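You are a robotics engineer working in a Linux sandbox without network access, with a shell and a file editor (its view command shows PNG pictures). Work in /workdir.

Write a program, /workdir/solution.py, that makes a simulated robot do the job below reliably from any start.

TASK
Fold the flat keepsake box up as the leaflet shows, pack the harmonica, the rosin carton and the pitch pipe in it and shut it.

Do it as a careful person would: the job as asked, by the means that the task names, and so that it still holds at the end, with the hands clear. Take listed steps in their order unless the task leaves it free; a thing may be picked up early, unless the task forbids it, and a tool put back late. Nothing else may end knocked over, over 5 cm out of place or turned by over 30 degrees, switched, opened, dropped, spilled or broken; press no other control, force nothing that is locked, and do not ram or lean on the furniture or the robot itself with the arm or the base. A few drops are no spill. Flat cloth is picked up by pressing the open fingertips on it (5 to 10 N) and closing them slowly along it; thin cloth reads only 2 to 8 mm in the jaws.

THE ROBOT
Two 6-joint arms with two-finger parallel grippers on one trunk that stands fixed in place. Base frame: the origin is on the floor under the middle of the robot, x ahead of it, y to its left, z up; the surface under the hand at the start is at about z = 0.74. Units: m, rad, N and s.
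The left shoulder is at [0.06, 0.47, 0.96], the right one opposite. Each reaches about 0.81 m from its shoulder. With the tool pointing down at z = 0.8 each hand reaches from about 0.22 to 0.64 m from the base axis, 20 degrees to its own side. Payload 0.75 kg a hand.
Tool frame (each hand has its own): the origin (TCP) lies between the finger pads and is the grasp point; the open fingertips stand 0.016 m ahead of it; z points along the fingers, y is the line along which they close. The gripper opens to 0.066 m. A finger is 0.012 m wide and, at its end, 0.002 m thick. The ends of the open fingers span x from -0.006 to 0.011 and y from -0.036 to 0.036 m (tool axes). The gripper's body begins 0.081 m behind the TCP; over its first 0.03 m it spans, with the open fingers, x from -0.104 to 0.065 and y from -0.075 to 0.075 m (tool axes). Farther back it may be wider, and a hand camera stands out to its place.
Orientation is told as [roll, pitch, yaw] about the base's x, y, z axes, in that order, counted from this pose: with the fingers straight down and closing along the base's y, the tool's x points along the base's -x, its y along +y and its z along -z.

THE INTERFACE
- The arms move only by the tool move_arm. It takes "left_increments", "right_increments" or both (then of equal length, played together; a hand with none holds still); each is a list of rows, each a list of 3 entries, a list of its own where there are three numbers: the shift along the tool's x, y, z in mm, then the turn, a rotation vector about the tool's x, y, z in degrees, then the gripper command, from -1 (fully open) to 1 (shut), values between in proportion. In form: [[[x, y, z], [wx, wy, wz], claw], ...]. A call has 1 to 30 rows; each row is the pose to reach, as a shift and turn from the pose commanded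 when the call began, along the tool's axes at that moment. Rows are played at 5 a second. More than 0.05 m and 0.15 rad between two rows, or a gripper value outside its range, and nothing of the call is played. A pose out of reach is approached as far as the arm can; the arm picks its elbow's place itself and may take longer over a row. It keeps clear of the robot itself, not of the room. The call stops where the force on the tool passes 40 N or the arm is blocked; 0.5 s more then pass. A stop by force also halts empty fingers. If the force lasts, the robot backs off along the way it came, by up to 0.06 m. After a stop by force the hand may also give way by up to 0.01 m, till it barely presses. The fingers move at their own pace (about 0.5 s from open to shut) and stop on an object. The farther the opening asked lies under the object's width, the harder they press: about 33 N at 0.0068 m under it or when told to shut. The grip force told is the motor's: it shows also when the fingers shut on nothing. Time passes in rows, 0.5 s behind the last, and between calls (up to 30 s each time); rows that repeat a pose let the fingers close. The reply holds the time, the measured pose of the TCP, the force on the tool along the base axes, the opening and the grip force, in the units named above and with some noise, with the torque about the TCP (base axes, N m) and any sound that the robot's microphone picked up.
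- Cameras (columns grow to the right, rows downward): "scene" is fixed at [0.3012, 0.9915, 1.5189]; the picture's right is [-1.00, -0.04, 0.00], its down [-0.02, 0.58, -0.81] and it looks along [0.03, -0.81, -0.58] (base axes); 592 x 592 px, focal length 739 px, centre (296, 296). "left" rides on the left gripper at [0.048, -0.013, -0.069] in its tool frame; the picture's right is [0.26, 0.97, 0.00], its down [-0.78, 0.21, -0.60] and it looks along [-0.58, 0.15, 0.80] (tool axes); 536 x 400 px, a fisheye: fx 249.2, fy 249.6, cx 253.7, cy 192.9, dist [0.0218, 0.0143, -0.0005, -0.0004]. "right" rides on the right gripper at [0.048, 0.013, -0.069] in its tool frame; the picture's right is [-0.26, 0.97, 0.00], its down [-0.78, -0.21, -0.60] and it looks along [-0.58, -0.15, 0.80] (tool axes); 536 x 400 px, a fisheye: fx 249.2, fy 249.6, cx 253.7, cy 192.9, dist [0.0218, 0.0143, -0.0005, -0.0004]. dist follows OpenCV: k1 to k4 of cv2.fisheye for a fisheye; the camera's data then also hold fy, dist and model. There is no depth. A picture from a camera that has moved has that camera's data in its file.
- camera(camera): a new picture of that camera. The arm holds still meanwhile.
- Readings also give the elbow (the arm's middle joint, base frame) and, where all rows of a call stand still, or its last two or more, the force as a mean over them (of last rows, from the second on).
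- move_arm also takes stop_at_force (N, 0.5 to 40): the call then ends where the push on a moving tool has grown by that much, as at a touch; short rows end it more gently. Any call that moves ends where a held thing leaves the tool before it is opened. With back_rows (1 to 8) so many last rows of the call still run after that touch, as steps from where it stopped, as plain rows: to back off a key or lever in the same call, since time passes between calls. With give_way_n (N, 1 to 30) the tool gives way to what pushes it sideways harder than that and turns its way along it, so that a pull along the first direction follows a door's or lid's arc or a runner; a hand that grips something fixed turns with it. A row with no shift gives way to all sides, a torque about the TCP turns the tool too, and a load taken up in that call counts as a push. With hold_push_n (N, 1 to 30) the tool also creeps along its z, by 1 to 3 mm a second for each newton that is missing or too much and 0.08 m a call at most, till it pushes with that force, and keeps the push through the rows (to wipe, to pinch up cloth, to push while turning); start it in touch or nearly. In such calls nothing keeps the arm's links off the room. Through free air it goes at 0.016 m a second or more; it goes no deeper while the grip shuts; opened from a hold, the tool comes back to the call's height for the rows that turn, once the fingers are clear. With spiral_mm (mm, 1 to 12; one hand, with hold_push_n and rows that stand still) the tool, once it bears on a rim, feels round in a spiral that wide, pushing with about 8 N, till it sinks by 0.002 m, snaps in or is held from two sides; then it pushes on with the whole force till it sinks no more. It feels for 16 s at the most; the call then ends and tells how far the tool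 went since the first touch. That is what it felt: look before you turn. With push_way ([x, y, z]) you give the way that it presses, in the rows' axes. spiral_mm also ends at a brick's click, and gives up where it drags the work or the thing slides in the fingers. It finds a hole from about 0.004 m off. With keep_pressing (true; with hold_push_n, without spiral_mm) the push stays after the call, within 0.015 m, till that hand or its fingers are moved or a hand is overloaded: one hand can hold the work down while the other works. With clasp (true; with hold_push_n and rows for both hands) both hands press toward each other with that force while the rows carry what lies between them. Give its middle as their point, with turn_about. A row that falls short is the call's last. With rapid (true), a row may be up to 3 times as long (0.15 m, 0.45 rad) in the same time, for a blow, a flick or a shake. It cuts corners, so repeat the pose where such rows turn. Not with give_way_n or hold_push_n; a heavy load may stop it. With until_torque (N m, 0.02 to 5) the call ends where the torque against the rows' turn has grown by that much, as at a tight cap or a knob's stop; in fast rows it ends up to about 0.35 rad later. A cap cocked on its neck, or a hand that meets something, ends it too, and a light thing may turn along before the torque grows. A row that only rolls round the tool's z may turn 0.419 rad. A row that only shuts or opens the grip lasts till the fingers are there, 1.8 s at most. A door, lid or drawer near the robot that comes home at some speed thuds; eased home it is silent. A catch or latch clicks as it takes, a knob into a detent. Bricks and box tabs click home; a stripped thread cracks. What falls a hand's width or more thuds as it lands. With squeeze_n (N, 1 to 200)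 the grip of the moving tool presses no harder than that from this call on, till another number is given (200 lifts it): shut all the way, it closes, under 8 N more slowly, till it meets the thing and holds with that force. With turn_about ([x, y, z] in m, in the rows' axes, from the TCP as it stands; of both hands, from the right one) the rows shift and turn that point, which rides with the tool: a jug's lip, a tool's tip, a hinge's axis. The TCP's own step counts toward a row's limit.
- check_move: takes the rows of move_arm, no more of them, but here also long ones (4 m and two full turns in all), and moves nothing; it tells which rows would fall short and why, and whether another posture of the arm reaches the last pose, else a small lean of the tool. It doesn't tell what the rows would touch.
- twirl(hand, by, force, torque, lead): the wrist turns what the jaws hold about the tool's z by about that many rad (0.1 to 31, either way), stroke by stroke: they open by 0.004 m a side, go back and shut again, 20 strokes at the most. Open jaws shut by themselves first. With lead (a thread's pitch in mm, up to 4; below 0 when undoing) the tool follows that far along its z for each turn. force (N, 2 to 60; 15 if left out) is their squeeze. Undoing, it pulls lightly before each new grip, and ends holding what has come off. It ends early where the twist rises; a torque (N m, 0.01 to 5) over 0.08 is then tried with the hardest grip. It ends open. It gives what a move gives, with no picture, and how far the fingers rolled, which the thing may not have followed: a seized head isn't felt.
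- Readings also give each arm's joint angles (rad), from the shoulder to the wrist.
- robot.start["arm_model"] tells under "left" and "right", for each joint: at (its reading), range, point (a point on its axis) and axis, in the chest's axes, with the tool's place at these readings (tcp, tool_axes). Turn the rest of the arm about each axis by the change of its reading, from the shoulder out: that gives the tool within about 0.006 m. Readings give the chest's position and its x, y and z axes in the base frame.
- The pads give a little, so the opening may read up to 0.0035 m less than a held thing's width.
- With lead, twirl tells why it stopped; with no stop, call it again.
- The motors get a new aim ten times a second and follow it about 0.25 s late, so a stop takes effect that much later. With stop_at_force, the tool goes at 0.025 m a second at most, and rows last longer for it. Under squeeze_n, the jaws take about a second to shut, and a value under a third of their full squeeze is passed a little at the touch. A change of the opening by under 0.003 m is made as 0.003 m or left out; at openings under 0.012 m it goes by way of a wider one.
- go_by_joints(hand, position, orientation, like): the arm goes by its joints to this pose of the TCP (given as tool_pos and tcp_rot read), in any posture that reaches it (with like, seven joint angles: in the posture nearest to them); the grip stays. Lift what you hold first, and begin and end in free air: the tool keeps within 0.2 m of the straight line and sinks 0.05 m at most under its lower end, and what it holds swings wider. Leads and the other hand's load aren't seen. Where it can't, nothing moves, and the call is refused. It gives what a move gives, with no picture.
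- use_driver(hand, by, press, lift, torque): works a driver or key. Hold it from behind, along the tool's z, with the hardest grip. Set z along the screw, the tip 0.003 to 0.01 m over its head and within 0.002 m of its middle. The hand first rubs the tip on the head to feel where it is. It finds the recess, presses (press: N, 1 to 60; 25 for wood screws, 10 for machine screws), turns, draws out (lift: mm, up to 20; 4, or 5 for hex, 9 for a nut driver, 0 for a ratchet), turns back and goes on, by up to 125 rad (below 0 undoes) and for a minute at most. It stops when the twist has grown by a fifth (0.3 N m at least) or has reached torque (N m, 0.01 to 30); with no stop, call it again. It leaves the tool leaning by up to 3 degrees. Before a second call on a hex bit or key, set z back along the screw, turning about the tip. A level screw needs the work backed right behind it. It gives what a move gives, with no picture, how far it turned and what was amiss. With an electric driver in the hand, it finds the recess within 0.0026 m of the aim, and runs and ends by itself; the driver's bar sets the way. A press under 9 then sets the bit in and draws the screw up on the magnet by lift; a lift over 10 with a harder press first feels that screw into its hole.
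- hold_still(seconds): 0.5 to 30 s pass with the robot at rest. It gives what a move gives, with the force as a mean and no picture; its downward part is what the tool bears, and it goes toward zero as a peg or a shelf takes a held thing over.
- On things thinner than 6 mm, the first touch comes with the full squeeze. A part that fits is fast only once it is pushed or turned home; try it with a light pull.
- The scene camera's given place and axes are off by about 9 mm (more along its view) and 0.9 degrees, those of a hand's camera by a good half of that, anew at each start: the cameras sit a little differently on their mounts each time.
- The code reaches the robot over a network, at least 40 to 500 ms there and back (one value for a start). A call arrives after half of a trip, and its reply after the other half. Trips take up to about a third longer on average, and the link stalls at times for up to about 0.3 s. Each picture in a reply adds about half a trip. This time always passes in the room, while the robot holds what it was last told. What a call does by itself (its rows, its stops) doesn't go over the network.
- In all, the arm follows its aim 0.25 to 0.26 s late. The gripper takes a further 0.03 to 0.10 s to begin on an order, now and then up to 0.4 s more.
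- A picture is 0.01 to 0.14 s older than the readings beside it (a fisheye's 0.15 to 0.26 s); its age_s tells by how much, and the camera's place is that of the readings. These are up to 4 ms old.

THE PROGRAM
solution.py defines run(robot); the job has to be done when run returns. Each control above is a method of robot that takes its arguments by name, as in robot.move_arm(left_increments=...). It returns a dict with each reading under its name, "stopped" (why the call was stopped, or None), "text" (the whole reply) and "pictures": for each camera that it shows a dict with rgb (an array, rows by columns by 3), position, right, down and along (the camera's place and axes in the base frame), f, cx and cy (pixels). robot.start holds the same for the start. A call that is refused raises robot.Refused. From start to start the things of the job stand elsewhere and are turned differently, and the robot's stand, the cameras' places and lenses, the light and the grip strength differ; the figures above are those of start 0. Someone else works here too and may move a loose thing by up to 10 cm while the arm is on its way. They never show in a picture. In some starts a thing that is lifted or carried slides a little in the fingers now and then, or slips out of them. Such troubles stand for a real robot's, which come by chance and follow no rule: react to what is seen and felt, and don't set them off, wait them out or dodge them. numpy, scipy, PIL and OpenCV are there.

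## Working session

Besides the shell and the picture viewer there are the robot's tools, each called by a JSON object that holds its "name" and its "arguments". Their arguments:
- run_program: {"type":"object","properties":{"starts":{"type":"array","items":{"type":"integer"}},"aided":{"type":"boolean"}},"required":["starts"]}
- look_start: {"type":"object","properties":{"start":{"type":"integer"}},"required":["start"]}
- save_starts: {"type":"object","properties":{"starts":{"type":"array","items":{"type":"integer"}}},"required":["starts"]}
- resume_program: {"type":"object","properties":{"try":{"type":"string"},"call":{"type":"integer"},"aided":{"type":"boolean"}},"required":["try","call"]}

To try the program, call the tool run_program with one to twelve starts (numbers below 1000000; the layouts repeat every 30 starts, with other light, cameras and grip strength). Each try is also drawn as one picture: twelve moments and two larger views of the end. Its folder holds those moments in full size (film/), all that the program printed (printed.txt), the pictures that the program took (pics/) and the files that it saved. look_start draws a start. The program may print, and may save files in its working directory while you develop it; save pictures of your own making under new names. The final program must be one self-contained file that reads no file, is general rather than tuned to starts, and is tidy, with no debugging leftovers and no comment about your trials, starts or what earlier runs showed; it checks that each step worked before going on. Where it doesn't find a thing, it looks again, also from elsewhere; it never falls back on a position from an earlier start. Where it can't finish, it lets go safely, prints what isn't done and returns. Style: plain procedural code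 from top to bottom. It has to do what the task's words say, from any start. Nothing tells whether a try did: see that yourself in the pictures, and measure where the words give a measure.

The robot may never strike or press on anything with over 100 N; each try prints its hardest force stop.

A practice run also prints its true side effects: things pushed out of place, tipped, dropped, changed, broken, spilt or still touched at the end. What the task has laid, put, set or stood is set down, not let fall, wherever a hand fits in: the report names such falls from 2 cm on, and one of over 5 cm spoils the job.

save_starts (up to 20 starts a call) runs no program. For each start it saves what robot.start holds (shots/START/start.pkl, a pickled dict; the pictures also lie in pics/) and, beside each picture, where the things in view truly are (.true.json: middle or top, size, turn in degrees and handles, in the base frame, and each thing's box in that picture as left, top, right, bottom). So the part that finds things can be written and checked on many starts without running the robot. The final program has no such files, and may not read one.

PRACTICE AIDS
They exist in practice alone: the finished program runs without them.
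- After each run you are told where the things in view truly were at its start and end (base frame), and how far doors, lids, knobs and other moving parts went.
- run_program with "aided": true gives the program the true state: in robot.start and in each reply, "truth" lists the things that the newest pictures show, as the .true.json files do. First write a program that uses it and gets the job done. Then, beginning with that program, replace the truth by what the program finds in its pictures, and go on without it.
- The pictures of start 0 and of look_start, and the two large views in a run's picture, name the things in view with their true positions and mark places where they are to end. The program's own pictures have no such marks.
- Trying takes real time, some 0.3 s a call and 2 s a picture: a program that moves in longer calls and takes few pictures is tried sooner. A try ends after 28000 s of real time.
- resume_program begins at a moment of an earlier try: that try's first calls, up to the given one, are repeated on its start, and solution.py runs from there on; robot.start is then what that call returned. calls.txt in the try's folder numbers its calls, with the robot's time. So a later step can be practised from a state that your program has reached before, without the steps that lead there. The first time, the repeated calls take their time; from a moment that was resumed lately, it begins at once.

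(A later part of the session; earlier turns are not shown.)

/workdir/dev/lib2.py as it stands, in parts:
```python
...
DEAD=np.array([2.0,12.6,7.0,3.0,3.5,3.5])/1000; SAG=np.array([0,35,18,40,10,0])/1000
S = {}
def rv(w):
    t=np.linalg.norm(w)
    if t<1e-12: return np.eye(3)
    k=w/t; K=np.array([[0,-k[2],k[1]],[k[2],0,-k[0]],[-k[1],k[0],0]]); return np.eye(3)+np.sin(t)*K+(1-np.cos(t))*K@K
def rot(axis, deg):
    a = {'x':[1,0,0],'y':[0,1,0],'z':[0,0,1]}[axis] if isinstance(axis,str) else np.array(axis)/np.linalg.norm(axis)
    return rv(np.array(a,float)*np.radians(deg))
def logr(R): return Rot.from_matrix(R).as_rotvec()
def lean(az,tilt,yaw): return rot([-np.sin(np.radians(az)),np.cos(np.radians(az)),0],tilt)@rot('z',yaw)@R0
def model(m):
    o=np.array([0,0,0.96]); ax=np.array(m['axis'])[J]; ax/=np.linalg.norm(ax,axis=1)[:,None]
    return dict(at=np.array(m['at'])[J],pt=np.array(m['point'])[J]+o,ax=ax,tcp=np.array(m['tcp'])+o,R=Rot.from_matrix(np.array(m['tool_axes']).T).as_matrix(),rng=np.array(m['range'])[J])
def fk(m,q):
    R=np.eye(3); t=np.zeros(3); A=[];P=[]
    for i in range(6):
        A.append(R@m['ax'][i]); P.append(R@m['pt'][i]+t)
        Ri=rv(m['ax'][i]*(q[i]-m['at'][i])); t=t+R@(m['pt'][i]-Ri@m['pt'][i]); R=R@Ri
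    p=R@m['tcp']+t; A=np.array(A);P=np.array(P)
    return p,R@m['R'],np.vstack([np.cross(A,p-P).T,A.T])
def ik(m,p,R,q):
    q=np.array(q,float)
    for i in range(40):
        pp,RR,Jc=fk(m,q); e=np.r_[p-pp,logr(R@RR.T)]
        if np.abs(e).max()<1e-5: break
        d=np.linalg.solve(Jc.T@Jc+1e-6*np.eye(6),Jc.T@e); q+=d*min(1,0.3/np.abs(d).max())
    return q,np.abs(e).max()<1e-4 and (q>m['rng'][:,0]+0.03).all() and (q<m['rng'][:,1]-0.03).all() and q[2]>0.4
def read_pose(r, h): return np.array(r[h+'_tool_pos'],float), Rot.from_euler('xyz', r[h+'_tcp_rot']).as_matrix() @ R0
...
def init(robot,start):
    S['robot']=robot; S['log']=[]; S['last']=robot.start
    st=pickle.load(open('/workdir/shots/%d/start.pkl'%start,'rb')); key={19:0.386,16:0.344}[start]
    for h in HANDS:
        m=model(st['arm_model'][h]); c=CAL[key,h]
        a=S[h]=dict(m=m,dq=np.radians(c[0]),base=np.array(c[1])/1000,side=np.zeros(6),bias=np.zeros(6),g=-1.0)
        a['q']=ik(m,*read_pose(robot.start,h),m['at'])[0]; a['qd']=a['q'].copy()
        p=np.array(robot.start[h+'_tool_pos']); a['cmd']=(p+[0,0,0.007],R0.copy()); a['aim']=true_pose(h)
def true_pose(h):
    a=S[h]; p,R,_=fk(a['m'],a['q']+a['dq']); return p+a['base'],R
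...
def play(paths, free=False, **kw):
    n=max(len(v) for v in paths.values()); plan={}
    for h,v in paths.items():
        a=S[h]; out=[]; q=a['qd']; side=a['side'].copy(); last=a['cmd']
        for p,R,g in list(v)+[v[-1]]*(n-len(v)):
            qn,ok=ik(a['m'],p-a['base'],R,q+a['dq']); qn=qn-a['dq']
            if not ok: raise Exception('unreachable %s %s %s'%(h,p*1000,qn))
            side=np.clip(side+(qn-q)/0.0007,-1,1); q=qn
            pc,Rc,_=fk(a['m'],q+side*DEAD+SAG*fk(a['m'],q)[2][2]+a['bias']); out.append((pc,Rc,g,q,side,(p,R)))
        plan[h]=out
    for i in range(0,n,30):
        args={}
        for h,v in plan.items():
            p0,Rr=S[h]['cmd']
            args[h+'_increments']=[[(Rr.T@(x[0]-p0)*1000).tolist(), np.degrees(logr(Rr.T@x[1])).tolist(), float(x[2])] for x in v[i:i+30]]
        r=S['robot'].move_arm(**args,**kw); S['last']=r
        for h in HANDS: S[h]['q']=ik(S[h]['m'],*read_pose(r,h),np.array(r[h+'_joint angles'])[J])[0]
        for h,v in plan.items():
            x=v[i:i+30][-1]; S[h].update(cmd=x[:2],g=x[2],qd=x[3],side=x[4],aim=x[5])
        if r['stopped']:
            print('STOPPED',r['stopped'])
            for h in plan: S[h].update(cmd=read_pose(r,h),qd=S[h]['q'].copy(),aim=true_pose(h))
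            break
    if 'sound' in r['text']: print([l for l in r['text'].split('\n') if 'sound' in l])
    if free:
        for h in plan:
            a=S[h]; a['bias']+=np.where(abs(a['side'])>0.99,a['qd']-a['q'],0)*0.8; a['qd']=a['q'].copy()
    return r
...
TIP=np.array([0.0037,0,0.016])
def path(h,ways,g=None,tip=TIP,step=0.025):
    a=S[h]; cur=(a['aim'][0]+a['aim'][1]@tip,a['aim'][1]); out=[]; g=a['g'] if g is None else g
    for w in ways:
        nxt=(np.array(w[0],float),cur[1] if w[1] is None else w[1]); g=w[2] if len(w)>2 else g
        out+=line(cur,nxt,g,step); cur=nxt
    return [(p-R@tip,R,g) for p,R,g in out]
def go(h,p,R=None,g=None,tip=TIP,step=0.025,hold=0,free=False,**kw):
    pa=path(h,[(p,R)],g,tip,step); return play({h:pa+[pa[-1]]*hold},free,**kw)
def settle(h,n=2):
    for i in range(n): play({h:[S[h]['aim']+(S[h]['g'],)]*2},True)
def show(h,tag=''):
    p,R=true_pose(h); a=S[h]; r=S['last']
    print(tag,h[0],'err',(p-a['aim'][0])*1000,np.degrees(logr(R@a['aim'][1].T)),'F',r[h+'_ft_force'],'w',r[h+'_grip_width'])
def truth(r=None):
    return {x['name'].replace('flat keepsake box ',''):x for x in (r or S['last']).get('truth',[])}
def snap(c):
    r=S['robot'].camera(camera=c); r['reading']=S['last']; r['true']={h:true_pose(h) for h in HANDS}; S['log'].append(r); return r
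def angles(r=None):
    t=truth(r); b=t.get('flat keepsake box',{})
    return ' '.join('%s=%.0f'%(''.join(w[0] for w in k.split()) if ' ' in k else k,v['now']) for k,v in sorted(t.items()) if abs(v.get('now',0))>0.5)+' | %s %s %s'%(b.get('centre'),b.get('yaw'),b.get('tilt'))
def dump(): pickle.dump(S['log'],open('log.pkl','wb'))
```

{"name": "run_program", "arguments": {"starts": [19]}}

```text
start 19: the program ran to its end; ended at 74 s after 43 calls; force stops 15, the hardest at 62 N; side effects: none; picture: runs/008_start19/film.png
truly, at the start (base frame, m): flat keepsake box middle [0.386, -0.026, 0.741], turned 179.0 degrees; harmonica middle [0.341, 0.387, 0.749], turned -59.0 degrees; flat keepsake box inside top [0.386, -0.027, 0.743], turned 179.0 degrees; rosin carton middle [0.276, 0.246, 0.749], turned -162.0 degrees; pitch pipe middle [0.443, 0.278, 0.748], turned 76.0 degrees; flat keepsake box right side middle [0.269, -0.023, 0.741], turned to 0.0 degrees (shut 90.0, open 0.0); flat keepsake box right front ear middle [0.272, 0.1, 0.741], turned to -0.0 degrees (shut 90.0, open 0.0); flat keepsake box front wall middle [0.389, 0.097, 0.741], turned to -0.0 degrees (shut 90.0, open 0.0); flat keepsake box wall top middle [0.39, 0.125, 0.741], turned to -0.0 degrees (shut 90.0, open 0.0); flat keepsake box inner wall middle [0.39, 0.154, 0.741], turned to 0.0 degrees (shut 90.0, open 0.0); flat keepsake box right back ear middle [0.266, -0.144, 0.741], turned to 0.0 degrees (shut 90.0, open 0.0); flat keepsake box back wall middle [0.383, -0.148, 0.741], turned to -0.0 degrees (shut 90.0, open 0.0); flat keepsake box left side middle [0.503, -0.029, 0.741], turned to 0.0 degrees (shut 90.0, open 0.0); flat keepsake box left front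 ear middle [0.506, 0.094, 0.741], turned to -0.0 degrees (shut 90.0, open 0.0); flat keepsake box left back ear middle [0.5, -0.15, 0.741], turned to 0.0 degrees (shut 90.0, open 0.0); flat keepsake box right lid wing middle [0.272, -0.265, 0.741], turned to 0.0 degrees (shut 90.0, open 0.0)
truly, at the end (base frame, m): flat keepsake box middle [0.386, -0.026, 0.741], turned 179.0 degrees; harmonica middle [0.341, 0.387, 0.749], turned -59.0 degrees; flat keepsake box inside top [0.386, -0.027, 0.743], turned 179.0 degrees; rosin carton middle [0.276, 0.246, 0.749], turned -162.0 degrees; pitch pipe middle [0.443, 0.278, 0.748], turned 76.0 degrees; flat keepsake box left lid wing middle [0.487, -0.271, 0.741], turned to 0.0 degrees (shut 90.0, open 0.0); flat keepsake box left back ear middle [0.5, -0.15, 0.741], turned to 0.0 degrees (shut 90.0, open 0.0); flat keepsake box lid middle [0.38, -0.265, 0.741], turned to 0.0 degrees (shut 90.0, open 0.0); flat keepsake box lid flap middle [0.377, -0.377, 0.741], turned to 0.0 degrees (shut 90.0, open 0.0); flat keepsake box back wall middle [0.383, -0.148, 0.741], turned to -0.0 degrees (shut 90.0, open 0.0); box leaflet middle [0.759, -0.119, 0.873], turned -92.0 degrees; flat keepsake box left side middle [0.503, -0.029, 0.741], turned to 0.0 degrees (shut 90.0, open 0.0); flat keepsake box right lid wing middle [0.272, -0.265, 0.741], turned to 0.0 degrees (shut 90.0, open 0.0); flat keepsake box right back ear middle [0.266, -0.144, 0.741], turned to 0.0 degrees (shut 90.0, open 0.0); flat keepsake box inner wall middle [0.39, 0.154, 0.741], turned to 0.0 degrees (shut 90.0, open 0.0); flat keepsake box wall top middle [0.39, 0.125, 0.741], turned to -0.0 degrees (shut 90.0, open 0.0)
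truly, parts that move: flat keepsake box right side turns from 90 (shut) to 0 (open) degrees: 0 at the start, 0 to 0 on the way, 0 at the end; flat keepsake box right front ear turns from 90 (shut) to 0 (open) degrees: -0 at the start, -0 to -0 on the way, -0 at the end; flat keepsake box front wall turns from 90 (shut) to 0 (open) degrees: -0 at the start, -0 to -0 on the way, -0 at the end; flat keepsake box wall top turns from 90 (shut) to 0 (open) degrees: -0 at the start, -0 to -0 on the way, -0 at the end; flat keepsake box inner wall turns from 90 (shut) to 0 (open) degrees: 0 at the start, 0 to 0 on the way, 0 at the end; flat keepsake box right back ear turns from 90 (shut) to 0 (open) degrees: 0 at the start, 0 to 0 on the way, 0 at the end; flat keepsake box back wall turns from 90 (shut) to 0 (open) degrees: -0 at the start, -0 to -0 on the way, -0 at the end; flat keepsake box left side turns from 90 (shut) to 0 (open) degrees: 0 at the start, 0 to 0 on the way, 0 at the end
d): the force on the tool passed its limit at 44 N (the readings are from after the stop); the commanded pose is now the measured one
STOPPED stopped in row 4 (right hand): the force on the tool passed its limit at 57 N (the readings are from after the stop); the commanded pose is now the measured one
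STOPPED stopped in row 4 (right hand): the force on the tool passed its limit at 55 N (the readings are from after the stop); the commanded pose is now the measured one
STOPPED stopped in row 4 (right hand): the force on the tool passed its limit at 48 N (the readings are from after the stop); the commanded pose is now the measured one
STOPPED stopped in row 4 (right hand): the force on the tool passed its limit at 53 N (the readings are from after the stop); the commanded pose is now the measured one
STOPPED stopped in row 4 (right hand): the force on the tool passed its limit at 52 N (the readings are from after the stop); the commanded pose is now the measured one
STOPPED stopped in row 4 (right hand): the force on the tool passed its limit at 46 N (the readings are from after the stop); the commanded pose is now the measured one
STOPPED stopped in row 4 (right hand): the force on the tool passed its limit at 50 N (the readings are from after the stop); the commanded pose is now the measured one
STOPPED stopped in row 4 (right hand): the force on the tool passed its limit at 52 N (the readings are from after the stop); the commanded pose is now the measured one
STOPPED stopped in row 3 (right hand): the force on the tool passed its limit at 52 N (the readings are from after the stop); the commanded pose is now the measured one
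STOPPED stopped in row 4 (right hand): the force on the tool passed its limit at 56 N (the readings are from after the stop); the commanded pose is now the measured one
STOPPED stopped in row 4 (right hand): the force on the tool passed its limit at 61 N (the readings are from after the stop); the commanded pose is now the measured one
STOPPED stopped in row 4 (right hand): the force on the tool passed its limit at 54 N (the readings are from after the stop); the commanded pose is now the measured one
STOPPED stopped in row 3 (right hand): the force on the tool passed its limit at 62 N (the readings are from after the stop); the commanded pose is now the measured one
STOPPED stopped in row 3 (right hand): the force on the tool passed its limit at 43 N (the readings are from after the stop); the commanded pose is now the measured one
```

```bash
cd /workdir; cat > /tmp/t.py <<'EOF'
import sys,pickle; sys.path.insert(0,'dev')
from lib2 import *
st=pickle.load(open('shots/19/start.pkl','rb')); h='right'; m=model(st['arm_model'][h])
for cmd,r in pickle.load(open('runs/008_start19/rec.pkl','rb')):
    q=ik(m,*read_pose(r,h),np.array(r[h+'_joint angles'])[J])[0]; qc=ik(m,*cmd,q)[0]; p,R,Jc=fk(m,q); F=np.array(r[h+'_ft_force'])
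    print('S' if r['stopped'] else ' ',p*1000,'qc-q',(qc-q)*1000,'F',F,'T',r[h+'_wrist_torque'],'tau',-(Jc[:3].T@F).round(2))
EOF
python3 /tmp/t.py
```

```text
  [ 298.8 -446.2  760.7] qc-q [ -2.3   0.6   7.2 -20.8  -6.5  17.1] F [1.8 1.3 5. ] T [-0.09, 0.29, 0.07] tau [-0.3  1.6  1.5 -0.1  0.4 -0. ]
  [ 298.  -446.5  756.6] qc-q [ -1.3   0.8   5.4 -19.   -7.3  16. ] F [0.  0.2 4.8] T [-0.03, 0.34, 0.0] tau [-0.1  1.1  0.5 -0.  -0.   0. ]
  [ 298.1 -446.8  755.4] qc-q [ -0.1  12.3   3.  -18.2 -18.8  16.5] F [-7.3 -1.  22.5] T [-0.01, 0.06, -0.08] tau [ 0.1  3.9 -1.2  0.  -1.6  0. ]
S [ 297.9 -446.1  755.4] qc-q [0. 0. 0. 0. 0. 0.] F [2.7 2.3 5.9] T [0.04, 0.06, -0.08] tau [-0.5  2.   2.  -0.1  0.6 -0. ]
S [ 297.7 -445.9  755.5] qc-q [0. 0. 0. 0. 0. 0.] F [-1.9  0.5  3.6] T [0.08, -0.2, -0.07] tau [-0.2  0.5 -0.5 -0.1 -0.4  0. ]
S [ 297.  -446.7  755.6] qc-q [0. 0. 0. 0. 0. 0.] F [-1.6  0.4  3.3] T [0.09, -0.19, -0.05] tau [-0.1  0.5 -0.4 -0.  -0.3  0. ]
S [ 296.9 -446.9  755.6] qc-q [0. 0. 0. 0. 0. 0.] F [-1.8  0.   3.9] T [0.09, -0.22, 0.0] tau [-0.   0.6 -0.5 -0.  -0.4  0. ]
S [ 296.8 -447.   755.6] qc-q [0. 0. 0. 0. 0. 0.] F [1.6 1.  6. ] T [-0.03, 0.19, 0.01] tau [-0.2  1.8  1.4 -0.   0.3 -0. ]
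S [ 296.9 -447.   755.6] qc-q [0. 0. 0. 0. 0. 0.] F [0.6 2.4 6.2] T [0.03, 0.16, 0.0] tau [-0.6  1.7  1.1 -0.1  0.2 -0. ]
S [ 297.1 -446.9  755.7] qc-q [0. 0. 0. 0. 0. 0.] F [1.1 2.3 6.1] T [0.04, 0.14, -0.01] tau [-0.5  1.7  1.3 -0.1  0.3 -0. ]
S [ 297.2 -446.9  755.7] qc-q [0. 0. 0. 0. 0. 0.] F [0.7 2.4 5.5] T [0.03, 0.15, 0.02] tau [-0.6  1.5  1.1 -0.1  0.2 -0. ]
S [ 297.3 -446.9  755.7] qc-q [0. 0. 0. 0. 0. 0.] F [-0.3  1.6  8.2] T [0.12, 0.0, -0.05] tau [-0.4  1.9  0.8 -0.1  0.   0. ]
S [ 297.3 -446.8  755.8] qc-q [0. 0. 0. 0. 0. 0.] F [-2.   1.4  7.3] T [0.17, -0.09, -0.08] tau [-0.4  1.4 -0.1 -0.1 -0.3  0. ]
S [ 297.4 -446.8  755.8] qc-q [0. 0. 0. 0. 0. 0.] F [0.4 2.5 7.4] T [0.07, 0.21, -0.08] tau [-0.6  1.9  1.2 -0.1  0.2 -0. ]
S [ 297.4 -446.6  755.9] qc-q [0. 0. 0. 0. 0. 0.] F [0.6 1.8 9. ] T [0.07, 0.09, -0.03] tau [-0.4  2.3  1.4 -0.1  0.2 -0. ]
S [ 297.5 -446.5  755.9] qc-q [0. 0. 0. 0. 0. 0.] F [0.3 2.4 8.6] T [0.11, 0.1, -0.08] tau [-0.6  2.2  1.2 -0.1  0.2 -0. ]
S [ 297.7 -446.4  756.2] qc-q [0. 0. 0. 0. 0. 0.] F [-1.4  2.1  8.7] T [0.05, 0.1, 0.01] tau [-0.5  1.9  0.4 -0.1 -0.1  0. ]
  [ 542.8 -276.2  758.3] qc-q [ 0.3  0.9 -2.8 -3.4 -5.3  6.2] F [-5.7 -2.6  4.8] T [-0.14, 0.32, 0.1] tau [ 0.1  1.2 -1.1  0.1 -0.9  0. ]
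  [ 542.5 -276.5  755.1] qc-q [-0.2  3.3 -7.6  2.6 -7.9 -0.7] F [-7.5 -2.9  6.2] T [-0.14, 0.28, 0.14] tau [-0.1  1.6 -1.4  0.  -1.2  0. ]
  [ 542.9 -276.5  754.9] qc-q [  0.9  11.3  -7.7   2.  -14.6  -3.1] F [-14.7  -5.7  14.9] T [-0.18, 0.12, 0.04] tau [-0.1  4.5 -2.   0.  -2.2  0. ]
  [ 543.2 -276.4  754.5] qc-q [  0.8  18.8  -6.9   6.4 -22.3  -9. ] F [-18.6  -7.7  22.6] T [-0.23, 0.35, 0.09] tau [ 0.1  7.6 -1.6  0.  -2.5  0. ]
  [ 543.3 -276.5  754.4] qc-q [  2.   27.5  -7.8   5.2 -30.3  -7.9] F [-20.4  -8.4  28. ] T [-0.3, 0.53, 0.04] tau [ 0.1 10.  -0.9 -0.  -2.6  0. ]
S [ 542.8 -276.4  754.7] qc-q [0. 0. 0. 0. 0. 0.] F [-3.3 -2.   2.5] T [0.05, -0.23, -0.07] tau [ 0.3  0.5 -0.8  0.1 -0.6  0. ]
  [ 545.9 -274.2  754.6] qc-q [ 10.9  33.9  -5.6   5.7 -25.1  -0.7] F [-23.3 -10.8  27.3] T [-0.3, 0.35, 0.06] tau [ 0.7  9.  -2.4  0.2 -3.2  0. ]
  [ 546.3 -274.5  754.7] qc-q [ 16.9  30.5  -2.4  10.8 -20.2  -9.8] F [-17.6  -9.4  26.4] T [-0.3, 0.31, 0.0] tau [ 1.1  9.8 -0.3  0.2 -2.1  0. ]
  [ 546.2 -274.5  754.7] qc-q [ 25.5  28.1  -0.7   4.2 -18.5   2.3] F [-13.3  -9.8  25.9] T [-0.24, 0.63, 0.02] tau [ 2.2 10.3  1.1  0.3 -1.3  0. ]
  [ 546.3 -274.5  754.7] qc-q [ 32.8  27.1   0.2   6.  -17.9   2.9] F [-11.6 -10.7  25.7] T [-0.23, 0.6, -0.03] tau [ 2.9 10.5  1.5  0.4 -1.   0. ]
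  [ 546.1 -274.4  754.8] qc-q [ 12.7  32.   -6.5  13.9  -6.7 -19.9] F [-19.5  -9.5  22.6] T [-0.14, -0.15, -0.04] tau [ 0.8  7.4 -2.1  0.2 -2.7  0. ]
  [ 546.1 -274.5  754.8] qc-q [ -1.2  35.5  -8.8   9.8 -11.8 -25. ] F [-24.8  -8.8  24.9] T [-0.12, -0.06, -0.08] tau [-0.6  7.6 -3.3 -0.  -3.5  0. ]
  [ 546.1 -274.4  754.7] qc-q [ -8.2  34.9  -8.    6.1 -12.7 -18.1] F [-22.2  -7.1  24.1] T [-0.16, -0.06, -0.06] tau [-0.9  7.8 -2.4 -0.1 -3.   0. ]
  [ 546.1 -274.4  754.7] qc-q [-15.4  34.7  -7.7   4.2 -13.2 -21.4] F [-26.4  -7.9  25. ] T [-0.11, -0.03, -0.08] tau [-1.3  7.4 -3.8 -0.1 -3.8  0. ]
  [ 546.  -274.4  754.7] qc-q [-22.7  34.9  -8.1   2.2 -13.4 -21.8] F [-23.2  -5.3  24.9] T [-0.1, 0.0, -0.08] tau [-2.   8.2 -2.3 -0.3 -3.2  0. ]
  [ 546.  -274.4  754.7] qc-q [-29.6  34.8  -7.9  -0.9 -14.2 -19. ] F [-24.8  -5.5  24.8] T [-0.11, -0.03, -0.09] tau [-2.2  7.8 -2.9 -0.3 -3.5  0. ]
  [ 545.8 -274.2  754.8] qc-q [ 2.7 12.6 -1.6 -3.5 -8.7  7.5] F [-2.8 -0.9 13. ] T [-0.16, 0.51, 0.04] tau [-0.1  6.2  2.5 -0.2  0.2 -0. ]
```

```bash
cd /workdir; cat > /tmp/t.py <<'EOF'
import sys,pickle; sys.path.insert(0,'dev')
from lib2 import *
from scipy.optimize import least_squares
for s,hh,extra in ((19,'right',1),(19,'left',0),(16,'right',0),(16,'left',0)):
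    st=pickle.load(open(f'shots/{s}/start.pkl','rb')); m=model(st['arm_model'][hh])
    rec=[x[1:] for x in pickle.load(open(f'runs/006_start{s}/rec.pkl','rb')) if x[0]==hh]
    D=[]
    for cmd,r in rec:
        q=ik(m,*read_pose(r,hh),np.array(r[hh+'_joint angles'])[J])[0]; qc=ik(m,*cmd,q)[0]; Jc=fk(m,q)[2]
        D.append((qc-q,Jc,np.linalg.inv(Jc),cmd[0]-st[hh+'_tool_pos'],np.array(r[hh+'_ft_force']),np.array(r[hh+'_wrist_torque'])))
    E,JJ,JI,C,F,T=[np.array(x) for x in zip(*D)]
    for name in ('pinv','inv','first3'):
        def f(z):
            e=E+np.einsum('nij,nj->ni',JI,np.c_[z[:3]+np.cross(z[3:6],C),np.tile(z[3:6],(len(C),1))])
            tau=e*z[6:12]*1e4-z[12:18]*100*JJ[:,2]
            if name=='pinv': P=np.linalg.pinv(JJ[:,:3].transpose(0,2,1))
            elif name=='inv': P=JI.transpose(0,2,1)[:,:3]
            else:
                P=np.zeros((len(E),3,6)); P[:,:,:3]=np.linalg.inv(JJ[:,:3,:3].transpose(0,2,1))
            return np.r_[(-np.einsum('nij,nj->ni',P,tau)-F).ravel(),z[12:]*3,z[6:12]*10]
        r=least_squares(f,np.r_[0,0,0.007,0,0,0,0.008,0.03,0.03,0.002,0.007,0.002,np.zeros(6)],loss='soft_l1',x_scale=0.001); z=r.x
        print(s,hh,name,'rms',np.sqrt(np.mean(r.fun[:-12]**2)).round(2),'of',F.std().round(1),'G',z[:6]*1000,'kp',z[6:12]*1e4,'sagN',z[12:]*100)
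EOF
python3 /tmp/t.py
```

```text
19 right pinv rms 2.48 of 5.9 G [ -7.3   5.9  22.   37.1 -19.6  21.8] kp [-28.   87.8 356.2 142.6  70.6  -6.7] sagN [  0.    3.5  28.7   2.6 -16.2  -0. ]
19 right inv rms 2.08 of 5.9 G [-40.7  20.3  17.   29.8  -1.7  83. ] kp [ -0.4 147.6 120.8  -6.1  20.8   3.8] sagN [-0.   4.1  7.3 -0.7 -3.   0.5]
19 right first3 rms 2.4 of 5.9 G [ -12.1    2.2  149.9   16.5 -606.7   -0.5] kp [ -1.4   0.6 188.3   0.   -0.    0. ] sagN [ 0.  -0.6 17.1  0.   0.   0. ]
19 left pinv rms 3.01 of 5.8 G [  0.1   3.3  18.  -47.  -65.3   1.9] kp [  46.    90.5  453.1   -5.2  217.9 -288.7] sagN [ -0.   13.1  -4.3 -25.8   7.6   0. ]
19 left inv rms 2.79 of 5.8 G [  1.8   1.2   3.1  -3.7 -15.7  -3.3] kp [ 40.  157.6 120.8  24.6   4.5 -14.6] sagN [-0.   5.6 -0.7  5.   4.3  0.1]
19 left first3 rms 3.35 of 5.8 G [  1.6   2.4  14.2 -16.2 -50.1  -2.4] kp [ 59.7  95.3 203.3  -0.    0.    0. ] sagN [-0.   9.4 -2.2  0.   0.   0. ]
16 right pinv rms 2.26 of 5.6 G [ -1.8  -2.9  30.6  59.5 -47.1   0.2] kp [  56.8   94.   393.5   51.1  154.1 -211. ] sagN [  0.    9.7  15.3   2.6 -10.1  -0. ]
16 right inv rms 1.91 of 5.6 G [ -1.   -0.6  19.2  39.7 -19.6  -2. ] kp [ 43.  158.4 118.7 -11.6  25.5   4.3] sagN [ 0.  10.   2.7 -7.6  1.1 -1. ]
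16 right first3 rms 2.35 of 5.6 G [ -19.5  -24.9  199.1  358.9 -208.2    6.7] kp [  3.5   6.6 206.7  -0.    0.   -0. ] sagN [-0.   4.6  2.9  0.   0.   0. ]
16 left pinv rms 2.67 of 5.8 G [ -0.3   3.5  14.5 -49.3 -38.8  -0.3] kp [ 59.2  92.8 441.1   4.3 210.9  17.9] sagN [ -0.   11.3   7.2 -29.    2.7   0. ]
16 left inv rms 2.06 of 5.8 G [  0.9  -1.    6.1  -7.4 -11.1   1.8] kp [ 32.5 154.1 158.5 -12.7  19.2   1. ] sagN [-0.   5.3  8.   3.4  5.5  0.3]
16 left first3 rms 2.88 of 5.8 G [  0.2   0.5  15.2 -31.2 -32.7   1.9] kp [ 61.   98.  216.4  -0.   -0.   -0. ] sagN [-0.   8.7 11.1  0.   0.   0. ]
```

```bash
cd /workdir; python3 - <<'EOF'
s=open('dev/lib2.py').read()
s=s.replace("S = {}\n","S = {}\nKP=np.array([86,340,290,22,75,20.])\n")
s=s.replace("for p,R,g in list(v)+[v[-1]]*(n-len(v)):","for row in list(v)+[v[-1]]*(n-len(v)):\n            p,R,g=row[:3]; F=np.array(row[3] if len(row)>3 else [0,0,0.])")
s=s.replace("pc,Rc,_=fk(a['m'],q+side*DEAD+SAG*fk(a['m'],q)[2][2]+a['bias'])","Jc=fk(a['m'],q)[2]; e=(Jc[:3].T@F+Jc[3:].T@np.cross(R@TIP,F))/KP\n            side=np.clip(side+(e-a.get('e',0*e))/0.002,-1,1); a['e']=e\n            pc,Rc,_=fk(a['m'],q+e+side*DEAD+SAG*Jc[2]+a['bias'])")
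s+='''
def press(h,N,n=4,d=(0,0,-1)):
    a=S[h]; return play({h:[a['aim']+(a['g'],np.array(d)*N*(i+1)/n) for i in range(n)]})
'''
open('dev/lib2.py','w').write(s)
EOF
cat > dev/e4.py <<'EOF'
def run(robot):
    init(robot,19)
    b=truth()['flat keepsake box']; c=np.array(b['centre']); th=b['yaw']-180; c[2]=0.74
    B=lambda u,v,z: c+rot('z',th)@[u,v,z]
    far=np.array([0.0037,-0.033,0.016]); RR=rot('y',10)@lean(-90+th,20,90+th)
    go('right',B(0.149,-0.05,0.1),RR,tip=far,free=True); show('right')
    go('left',B(-0.04,0.07,0.03),lean(110,25,-90),g=1,free=True); settle('left',1); show('left')
    go('left',B(-0.04,0.07,0.004),step=0.008); show('left'); p0=true_pose('left')[0]; press('left',10); show('left')
    r=snap('right'); print(angles(r)); c=c+(true_pose('left')[0]-p0)*[1,1,0]
    go('right',B(0.149,-0.05,0.01),tip=far,free=True); show('right'); settle('right',1); show('right')
    go('right',B(0.149,-0.05,0.001),tip=far,step=0.004); show('right'); snap('right')
    go('right',B(0.140,-0.05,0.001),tip=far,step=0.003); show('right'); print(angles(snap('right')))
    for a in (5,10,20,30,45,60,90):
        go('right',B(0.0915+0.0485*np.cos(np.radians(a)),-0.05,0.001+0.0485*np.sin(np.radians(a))),tip=far,step=0.003); show('right',a); print(angles(snap('right')))
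    go('right',B(0.16,-0.05,0.04),tip=far,step=0.006); print(angles(snap('right')))
    robot.hold_still(seconds=5); print(angles(snap('scene')))
    dump()
EOF
cat dev/lib2.py dev/e4.py > solution.py
```

```text
(no output)
```

{"name": "run_program", "arguments": {"starts": [19], "aided": true}}

```text
start 19: the program ran to its end; ended at 41 s after 30 calls; force stops 0; side effects: flat box is still touched; picture: runs/009_start19/film.png
truly, at the start (base frame, m): flat keepsake box middle [0.386, -0.026, 0.741], turned 179.0 degrees; harmonica middle [0.341, 0.387, 0.749], turned -59.0 degrees; flat keepsake box inside top [0.386, -0.027, 0.743], turned 179.0 degrees; rosin carton middle [0.276, 0.246, 0.749], turned -162.0 degrees; pitch pipe middle [0.443, 0.278, 0.748], turned 76.0 degrees; flat keepsake box right side middle [0.269, -0.023, 0.741], turned to 0.0 degrees (shut 90.0, open 0.0); flat keepsake box right front ear middle [0.272, 0.1, 0.741], turned to -0.0 degrees (shut 90.0, open 0.0); flat keepsake box front wall middle [0.389, 0.097, 0.741], turned to -0.0 degrees (shut 90.0, open 0.0); flat keepsake box wall top middle [0.39, 0.125, 0.741], turned to -0.0 degrees (shut 90.0, open 0.0); flat keepsake box inner wall middle [0.39, 0.154, 0.741], turned to 0.0 degrees (shut 90.0, open 0.0); flat keepsake box right back ear middle [0.266, -0.144, 0.741], turned to 0.0 degrees (shut 90.0, open 0.0); flat keepsake box back wall middle [0.383, -0.148, 0.741], turned to -0.0 degrees (shut 90.0, open 0.0); flat keepsake box left side middle [0.503, -0.029, 0.741], turned to 0.0 degrees (shut 90.0, open 0.0); flat keepsake box left front ear middle [0.506, 0.094, 0.741], turned to -0.0 degrees (shut 90.0, open 0.0); flat keepsake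 box left back ear middle [0.5, -0.15, 0.741], turned to 0.0 degrees (shut 90.0, open 0.0); flat keepsake box right lid wing middle [0.272, -0.265, 0.741], turned to 0.0 degrees (shut 90.0, open 0.0)
truly, at the end (base frame, m): flat keepsake box middle [0.385, -0.029, 0.741], turned 177.0 degrees; harmonica middle [0.341, 0.387, 0.749], turned -59.0 degrees; flat keepsake box inside top [0.385, -0.03, 0.743], turned 177.0 degrees; rosin carton middle [0.276, 0.246, 0.749], turned -162.0 degrees; pitch pipe middle [0.443, 0.278, 0.748], turned 76.0 degrees; flat keepsake box front wall middle [0.391, 0.093, 0.742], turned to 0.0 degrees (shut 90.0, open 0.0); flat keepsake box left side middle [0.502, -0.035, 0.742], turned to 1.1 degrees (shut 90.0, open 0.0); flat keepsake box wall top middle [0.392, 0.122, 0.742], turned to -0.0 degrees (shut 90.0, open 0.0); flat keepsake box right front ear middle [0.274, 0.1, 0.742], turned to 0.0 degrees (shut 90.0, open 0.0); flat keepsake box left back ear middle [0.495, -0.156, 0.742], turned to 0.0 degrees (shut 90.0, open 0.0); flat keepsake box right side middle [0.268, -0.023, 0.742], turned to 0.0 degrees (shut 90.0, open 0.0); flat keepsake box inner wall middle [0.394, 0.151, 0.742], turned to -0.0 degrees (shut 90.0, open 0.0); flat keepsake box back wall middle [0.378, -0.151, 0.741], turned to -0.0 degrees (shut 90.0, open 0.0); flat keepsake box left front ear middle [0.508, 0.088, 0.742], turned to 0.0 degrees (shut 90.0, open 0.0); flat keepsake box left lid wing middle [0.479, -0.276, 0.742], turned to 0.0 degrees (shut 90.0, open 0.0); flat keepsake box right back ear middle [0.262, -0.144, 0.742], turned to 0.0 degrees (shut 90.0, open 0.0)
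truly, parts that move: flat keepsake box right side turns from 90 (shut) to 0 (open) degrees: 0 at the start, 0 to 0 on the way, 0 at the end; flat keepsake box right front ear turns from 90 (shut) to 0 (open) degrees: -0 at the start, -0 to -0 on the way, 0 at the end; flat keepsake box front wall turns from 90 (shut) to 0 (open) degrees: -0 at the start, -0 to -0 on the way, 0 at the end; flat keepsake box wall top turns from 90 (shut) to 0 (open) degrees: -0 at the start, -0 to -0 on the way, -0 at the end; flat keepsake box inner wall turns from 90 (shut) to 0 (open) degrees: 0 at the start, 0 to 0 on the way, -0 at the end; flat keepsake box right back ear turns from 90 (shut) to 0 (open) degrees: 0 at the start, 0 to 0 on the way, 0 at the end; flat keepsake box back wall turns from 90 (shut) to 0 (open) degrees: -0 at the start, -0 to -0 on the way, -0 at the end; flat keepsake box left side turns from 90 (shut) to 0 (open) degrees: 0 at the start, 0 to 3.1 on the way, 1.1 at the end
 r err [1.9 0.5 4.3] [ 0.4 -0.3 -0.2] F [-17.7, -12.0, -1.1] w 0.066
 l err [ 1.3 -0.6  0.2] [ 0.  -0.2  0.3] F [-4.6, 7.5, 1.9] w 0.0
 l err [ 0.  -1.7  1.9] [-0.3  0.  -0.5] F [-6.3, 7.6, 9.8] w 0.0
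 l err [ 0.2 -2.   1.7] [-0.2 -0.2 -0.7] F [-0.2, 1.2, 13.6] w 0.0
 | [0.387, -0.028, 0.741] 178.0 0
 r err [-2.1  1.1 -0.6] [-0.1  0.5  0.2] F [-4.6, -2.9, 4.0] w 0.066
 r err [-0.9  0.5 -1.5] [-0.3 -0.1  0.4] F [10.7, 7.4, -4.3] w 0.066
 r err [0.  1.1 2.6] [ 0.4 -0.3  0. ] F [-6.9, -5.0, 3.8] w 0.066
 r err [ 3.  -2.2 -0.1] [ 0.5 -0.1 -0.3] F [21.9, 13.5, -6.1] w 0.066
 | [0.386, -0.028, 0.741] 178.0 0
5 r err [ 1.8 -3.8 -3.3] [ 0.2 -0.1 -0.2] F [21.1, 13.9, -9.1] w 0.066
ls=1 | [0.385, -0.028, 0.741] 177.0 0
10 r err [ 1.7 -4.7 -5.6] [ 0.  -0.  -0.2] F [13.8, 8.8, -9.1] w 0.066
ls=3 | [0.385, -0.029, 0.742] 177.0 0
20 r err [-1.3 -0.1 -3. ] [-0.1 -0.  -0. ] F [16.7, 12.9, -8.4] w 0.066
ls=1 | [0.385, -0.029, 0.741] 177.0 0
30 r err [-1.2 -0.6 -3. ] [-0.2  0.   0. ] F [13.8, 10.6, -7.0] w 0.066
ls=1 | [0.385, -0.029, 0.741] 177.0 0
45 r err [-1.8  0.  -3.2] [-0.1  0.3  0.1] F [17.1, 12.1, -6.3] w 0.066
ls=1 | [0.385, -0.029, 0.741] 177.0 0
60 r err [-1.3 -0.6 -1.6] [-0.1  0.3  0. ] F [17.1, 13.3, -6.1] w 0.066
ls=1 | [0.385, -0.029, 0.741] 177.0 0
90 r err [-2.1  0.4 -1.6] [-0.3  0.2 -0.1] F [15.6, 11.6, -4.8] w 0.066
ls=1 | [0.385, -0.029, 0.741] 177.0 0
ls=1 | [0.385, -0.029, 0.741] 177.0 0
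ls=1 | [0.385, -0.029, 0.741] 177.0 0
```

```bash
cd /workdir; cat > dev/e4.py <<'EOF'
def run(robot):
    init(robot,19)
    b=truth()['flat keepsake box']; c=np.array(b['centre']); th=b['yaw']-180; c[2]=0.74
    B=lambda u,v,z: c+rot('z',th)@[u,v,z]
    far=np.array([0.0037,-0.033,0.016]); RR=rot('y',25)@lean(-90+th,20,90+th)
    go('right',B(0.149,-0.05,0.1),RR,tip=far,free=True); show('right')
    go('left',B(0.0,0.07,0.03),lean(110,30,-90),g=1,free=True); settle('left',1); show('left')
    go('left',B(0.0,0.07,0.004),step=0.008); show('left'); p0=true_pose('left')[0]; press('left',16); show('left')
    r=snap('right'); print(angles(r)); c=c+(true_pose('left')[0]-p0)*[1,1,0]
    go('right',B(0.152,-0.05,0.01),tip=far,free=True); show('right'); settle('right',1); show('right')
    go('right',B(0.152,-0.05,0.001),tip=far,step=0.004); show('right'); snap('right')
    go('right',B(0.143,-0.05,0.001),tip=far,step=0.003); show('right'); print(angles(snap('right')))
    def row(a,N):
        a=np.radians(a); return (B(0.0915+0.0515*np.cos(a),-0.05,0.001+0.0515*np.sin(a))-RR@far,RR,-1,-N*np.array([np.cos(a),0,np.sin(a)]))
    play({'right':[row(0,1),row(0,2),row(0,3),row(0,4)]}); show('right')
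    for a in range(2,40,3):
        r=play({'right':[row(a-2,4),row(a-1,4),row(a,4)]}); print(a,((true_pose('right')[0]+true_pose('right')[1]@far-c)*1000),angles(r))
        if a in (8,14,20,32): print(angles(snap('right')))
    go('right',B(0.16,-0.05,0.03),tip=far,step=0.006); print(angles(snap('right')))
    dump()
EOF
cat dev/lib2.py dev/e4.py > solution.py
```

```text
(no output)
```

{"name": "run_program", "arguments": {"starts": [19], "aided": true}}

```text
start 19: the program crashed; ended at 0 s after 0 calls; force stops 0; side effects: none; picture: runs/010_start19/film.png
truly, at the start (base frame, m): flat keepsake box middle [0.386, -0.026, 0.741], turned 179.0 degrees; harmonica middle [0.341, 0.387, 0.749], turned -59.0 degrees; flat keepsake box inside top [0.386, -0.027, 0.743], turned 179.0 degrees; rosin carton middle [0.276, 0.246, 0.749], turned -162.0 degrees; pitch pipe middle [0.443, 0.278, 0.748], turned 76.0 degrees; flat keepsake box right side middle [0.269, -0.023, 0.741], turned to 0.0 degrees (shut 90.0, open 0.0); flat keepsake box right front ear middle [0.272, 0.1, 0.741], turned to -0.0 degrees (shut 90.0, open 0.0); flat keepsake box front wall middle [0.389, 0.097, 0.741], turned to -0.0 degrees (shut 90.0, open 0.0); flat keepsake box wall top middle [0.39, 0.125, 0.741], turned to -0.0 degrees (shut 90.0, open 0.0); flat keepsake box inner wall middle [0.39, 0.154, 0.741], turned to 0.0 degrees (shut 90.0, open 0.0); flat keepsake box right back ear middle [0.266, -0.144, 0.741], turned to 0.0 degrees (shut 90.0, open 0.0); flat keepsake box back wall middle [0.383, -0.148, 0.741], turned to -0.0 degrees (shut 90.0, open 0.0); flat keepsake box left side middle [0.503, -0.029, 0.741], turned to 0.0 degrees (shut 90.0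, open 0.0); flat keepsake box left front ear middle [0.506, 0.094, 0.741], turned to -0.0 degrees (shut 90.0, open 0.0); flat keepsake box left back ear middle [0.5, -0.15, 0.741], turned to 0.0 degrees (shut 90.0, open 0.0); flat keepsake box right lid wing middle [0.272, -0.265, 0.741], turned to 0.0 degrees (shut 90.0, open 0.0)
truly, at the end (base frame, m): flat keepsake box middle [0.386, -0.026, 0.741], turned 179.0 degrees; harmonica middle [0.341, 0.387, 0.749], turned -59.0 degrees; flat keepsake box inside top [0.386, -0.027, 0.743], turned 179.0 degrees; rosin carton middle [0.276, 0.246, 0.749], turned -162.0 degrees; pitch pipe middle [0.443, 0.278, 0.748], turned 76.0 degrees; flat keepsake box right side middle [0.269, -0.023, 0.741], turned to 0.0 degrees (shut 90.0, open 0.0); flat keepsake box right front ear middle [0.272, 0.1, 0.741], turned to -0.0 degrees (shut 90.0, open 0.0); flat keepsake box front wall middle [0.389, 0.097, 0.741], turned to -0.0 degrees (shut 90.0, open 0.0); flat keepsake box wall top middle [0.39, 0.125, 0.741], turned to -0.0 degrees (shut 90.0, open 0.0); flat keepsake box inner wall middle [0.39, 0.154, 0.741], turned to 0.0 degrees (shut 90.0, open 0.0); flat keepsake box right back ear middle [0.266, -0.144, 0.741], turned to 0.0 degrees (shut 90.0, open 0.0); flat keepsake box back wall middle [0.383, -0.148, 0.741], turned to -0.0 degrees (shut 90.0, open 0.0); flat keepsake box left side middle [0.503, -0.029, 0.741], turned to 0.0 degrees (shut 90.0, open 0.0); flat keepsake box left front ear middle [0.506, 0.094, 0.741], turned to -0.0 degrees (shut 90.0, open 0.0); flat keepsake box left back ear middle [0.5, -0.15, 0.741], turned to 0.0 degrees (shut 90.0, open 0.0); flat keepsake box right lid wing middle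 [0.272, -0.265, 0.741], turned to 0.0 degrees (shut 90.0, open 0.0)
truly, parts that move: flat keepsake box right side turns from 90 (shut) to 0 (open) degrees: 0 at the start, 0 to 0 on the way, 0 at the end; flat keepsake box right front ear turns from 90 (shut) to 0 (open) degrees: -0 at the start, -0 to -0 on the way, -0 at the end; flat keepsake box front wall turns from 90 (shut) to 0 (open) degrees: -0 at the start, -0 to -0 on the way, -0 at the end; flat keepsake box wall top turns from 90 (shut) to 0 (open) degrees: -0 at the start, -0 to -0 on the way, -0 at the end; flat keepsake box inner wall turns from 90 (shut) to 0 (open) degrees: 0 at the start, 0 to 0 on the way, 0 at the end; flat keepsake box right back ear turns from 90 (shut) to 0 (open) degrees: 0 at the start, 0 to 0 on the way, 0 at the end; flat keepsake box back wall turns from 90 (shut) to 0 (open) degrees: -0 at the start, -0 to -0 on the way, -0 at the end; flat keepsake box left side turns from 90 (shut) to 0 (open) degrees: 0 at the start, 0 to 0 on the way, 0 at the end
Traceback (most recent call last):
  File "solution.py", line 112, in run
    go('right',B(0.149,-0.05,0.1),RR,tip=far,free=True); show('right')
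    ~~^^^^^^^^^^^^^^^^^^^^^^^^^^^^^^^^^^^^^^^^^^^^^^^^^
  File "solution.py", line 90, in go
    pa=path(h,[(p,R)],g,tip,step); return play({h:pa+[pa[-1]]*hold},free,**kw)
                                          ~~~~^^^^^^^^^^^^^^^^^^^^^^^^^^^^^^^^
  File "solution.py", line 55, in play
    if not ok: raise Exception('unreachable %s %s %s'%(h,p*1000,qn))
               ^^^^^^^^^^^^^^^^^^^^^^^^^^^^^^^^^^^^^^^^^^^^^^^^^^^^^
Exception: unreachable right [494.1 -71.5 877.3] [ 0.6  1.1  0.4  0.4  1.7 -0.7]
```

```bash
cd /workdir; cat > dev/dry.py <<'EOF'
import sys,pickle,json,runpy,os,copy
import numpy as np
from scipy.spatial.transform import Rotation as Rot
sys.path.insert(0,'/workdir/dev'); import lib2 as L
n=int(sys.argv[1]); st=pickle.load(open(f'/workdir/shots/{n}/start.pkl','rb'))
st['truth']=list({t['name']:t for c in ('scene','left','right') for t in json.load(open(f'/workdir/shots/{n}/pics/000_{c}.true.json'))['things']}.values())
class Robot:
    class Refused(Exception): pass
    start=st
    def __init__(s):
        s.r=dict(st); s.cmd={h:(np.array(st[h+'_tool_pos'])+[0,0,0.007],L.R0) for h in L.HANDS}; s.m={h:L.model(st['arm_model'][h]) for h in L.HANDS}; s.q={h:s.m[h]['at'] for h in L.HANDS}; s.n=0
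    def move_arm(s,**k):
        s.r=dict(s.r); s.n+=1
        for h in L.HANDS:
            rows=k.get(h+'_increments')
            if not rows: continue
            p0,R0=s.cmd[h]; prev=s.cmd[h]; assert len(rows)<=30
            for d,w,g in rows:
                cur=(p0+R0@np.array(d)/1000,R0@L.rv(np.radians(w)))
                assert np.linalg.norm(cur[0]-prev[0])<0.05 and np.linalg.norm(L.logr(cur[1]@prev[1].T))<0.15 and -1<=g<=1,('row too long',h,cur[0]-prev[0])
                prev=cur; qc=L.ik(s.m[h],*cur,s.q[h])[0]; qc=qc-L.SAG*L.fk(s.m[h],qc)[2][2]; s.q[h]=np.clip(s.q[h],qc-L.DEAD,qc+L.DEAD)
            s.cmd[h]=cur; p,R,_=L.fk(s.m[h],s.q[h]); s.r[h+'_tool_pos']=list(p); s.r[h+'_tcp_rot']=list(Rot.from_matrix(R@L.R0).as_euler('xyz')); s.r[h+'_joint angles']=list(np.insert(s.q[h],2,0)); s.r[h+'_grip_width']=(1-g)*0.033
        return s.r
    def camera(s,camera): return dict(s.r)
    def hold_still(s,seconds): return dict(s.r)
os.makedirs('/tmp/dry',exist_ok=True); os.chdir('/tmp/dry')
import io,contextlib
r=Robot()
with contextlib.redirect_stdout(io.StringIO()): runpy.run_path('/workdir/solution.py')['run'](r)
print('dry ok',r.n,'moves')
EOF
cat >> dev/lib2.py <<'EOF'
def say(*a):
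    with open('notes.txt','a') as f: print(*a,file=f)
def tippos(h,tip=TIP): p,R=true_pose(h); return p+R@tip
EOF
cat > dev/e4.py <<'EOF'
def run(robot):
    init(robot,19)
    b=truth()['flat keepsake box']; c=np.array(b['centre']); th=b['yaw']-180; c[2]=0.74
    B=lambda u,v,z: c+rot('z',th)@[u,v,z]
    near=np.array([0.0037,0.033,0.016]); RR=rot('y',-22)@lean(-90+th,8,90+th)
    go('right',B(-0.152,-0.05,0.1),RR,tip=near,free=True)
    go('left',B(0.0,0.07,0.03),lean(110,30,-90),g=1,free=True); settle('left',1)
    go('left',B(0.0,0.07,0.004),step=0.008); p0=true_pose('left')[0]; press('left',16); show('left')
    r=snap('right'); print(angles(r)); c=c+(true_pose('left')[0]-p0)*[1,1,0]
    go('right',B(-0.152,-0.05,0.01),tip=near,free=True); settle('right',1); show('right')
    go('right',B(-0.152,-0.05,0.001),tip=near,step=0.004); show('right'); snap('right')
    go('right',B(-0.143,-0.05,0.001),tip=near,step=0.003); show('right'); print(angles(snap('right')))
    def row(a,N):
        a=np.radians(a); return (B(-0.0915-0.0515*np.cos(a),-0.05,0.001+0.0515*np.sin(a))-RR@near,RR,-1,N*np.array([np.cos(a),0,-np.sin(a)]))
    play({'right':[row(0,1),row(0,2),row(0,3),row(0,4)]}); show('right')
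    for a in range(2,40,3):
        r=play({'right':[row(a-2,4),row(a-1,4),row(a,4)]}); print(a,((tippos('right',near)-c)*1000),angles(r))
        if a in (8,14,20,32): print(angles(snap('right')))
    go('right',B(-0.16,-0.05,0.03),tip=near,step=0.006); print(angles(snap('right')))
    dump()
EOF
cat dev/lib2.py dev/e4.py > solution.py; python3 dev/dry.py 19 2>&1 | tail -3
```

```text
dry ok 24 moves
```

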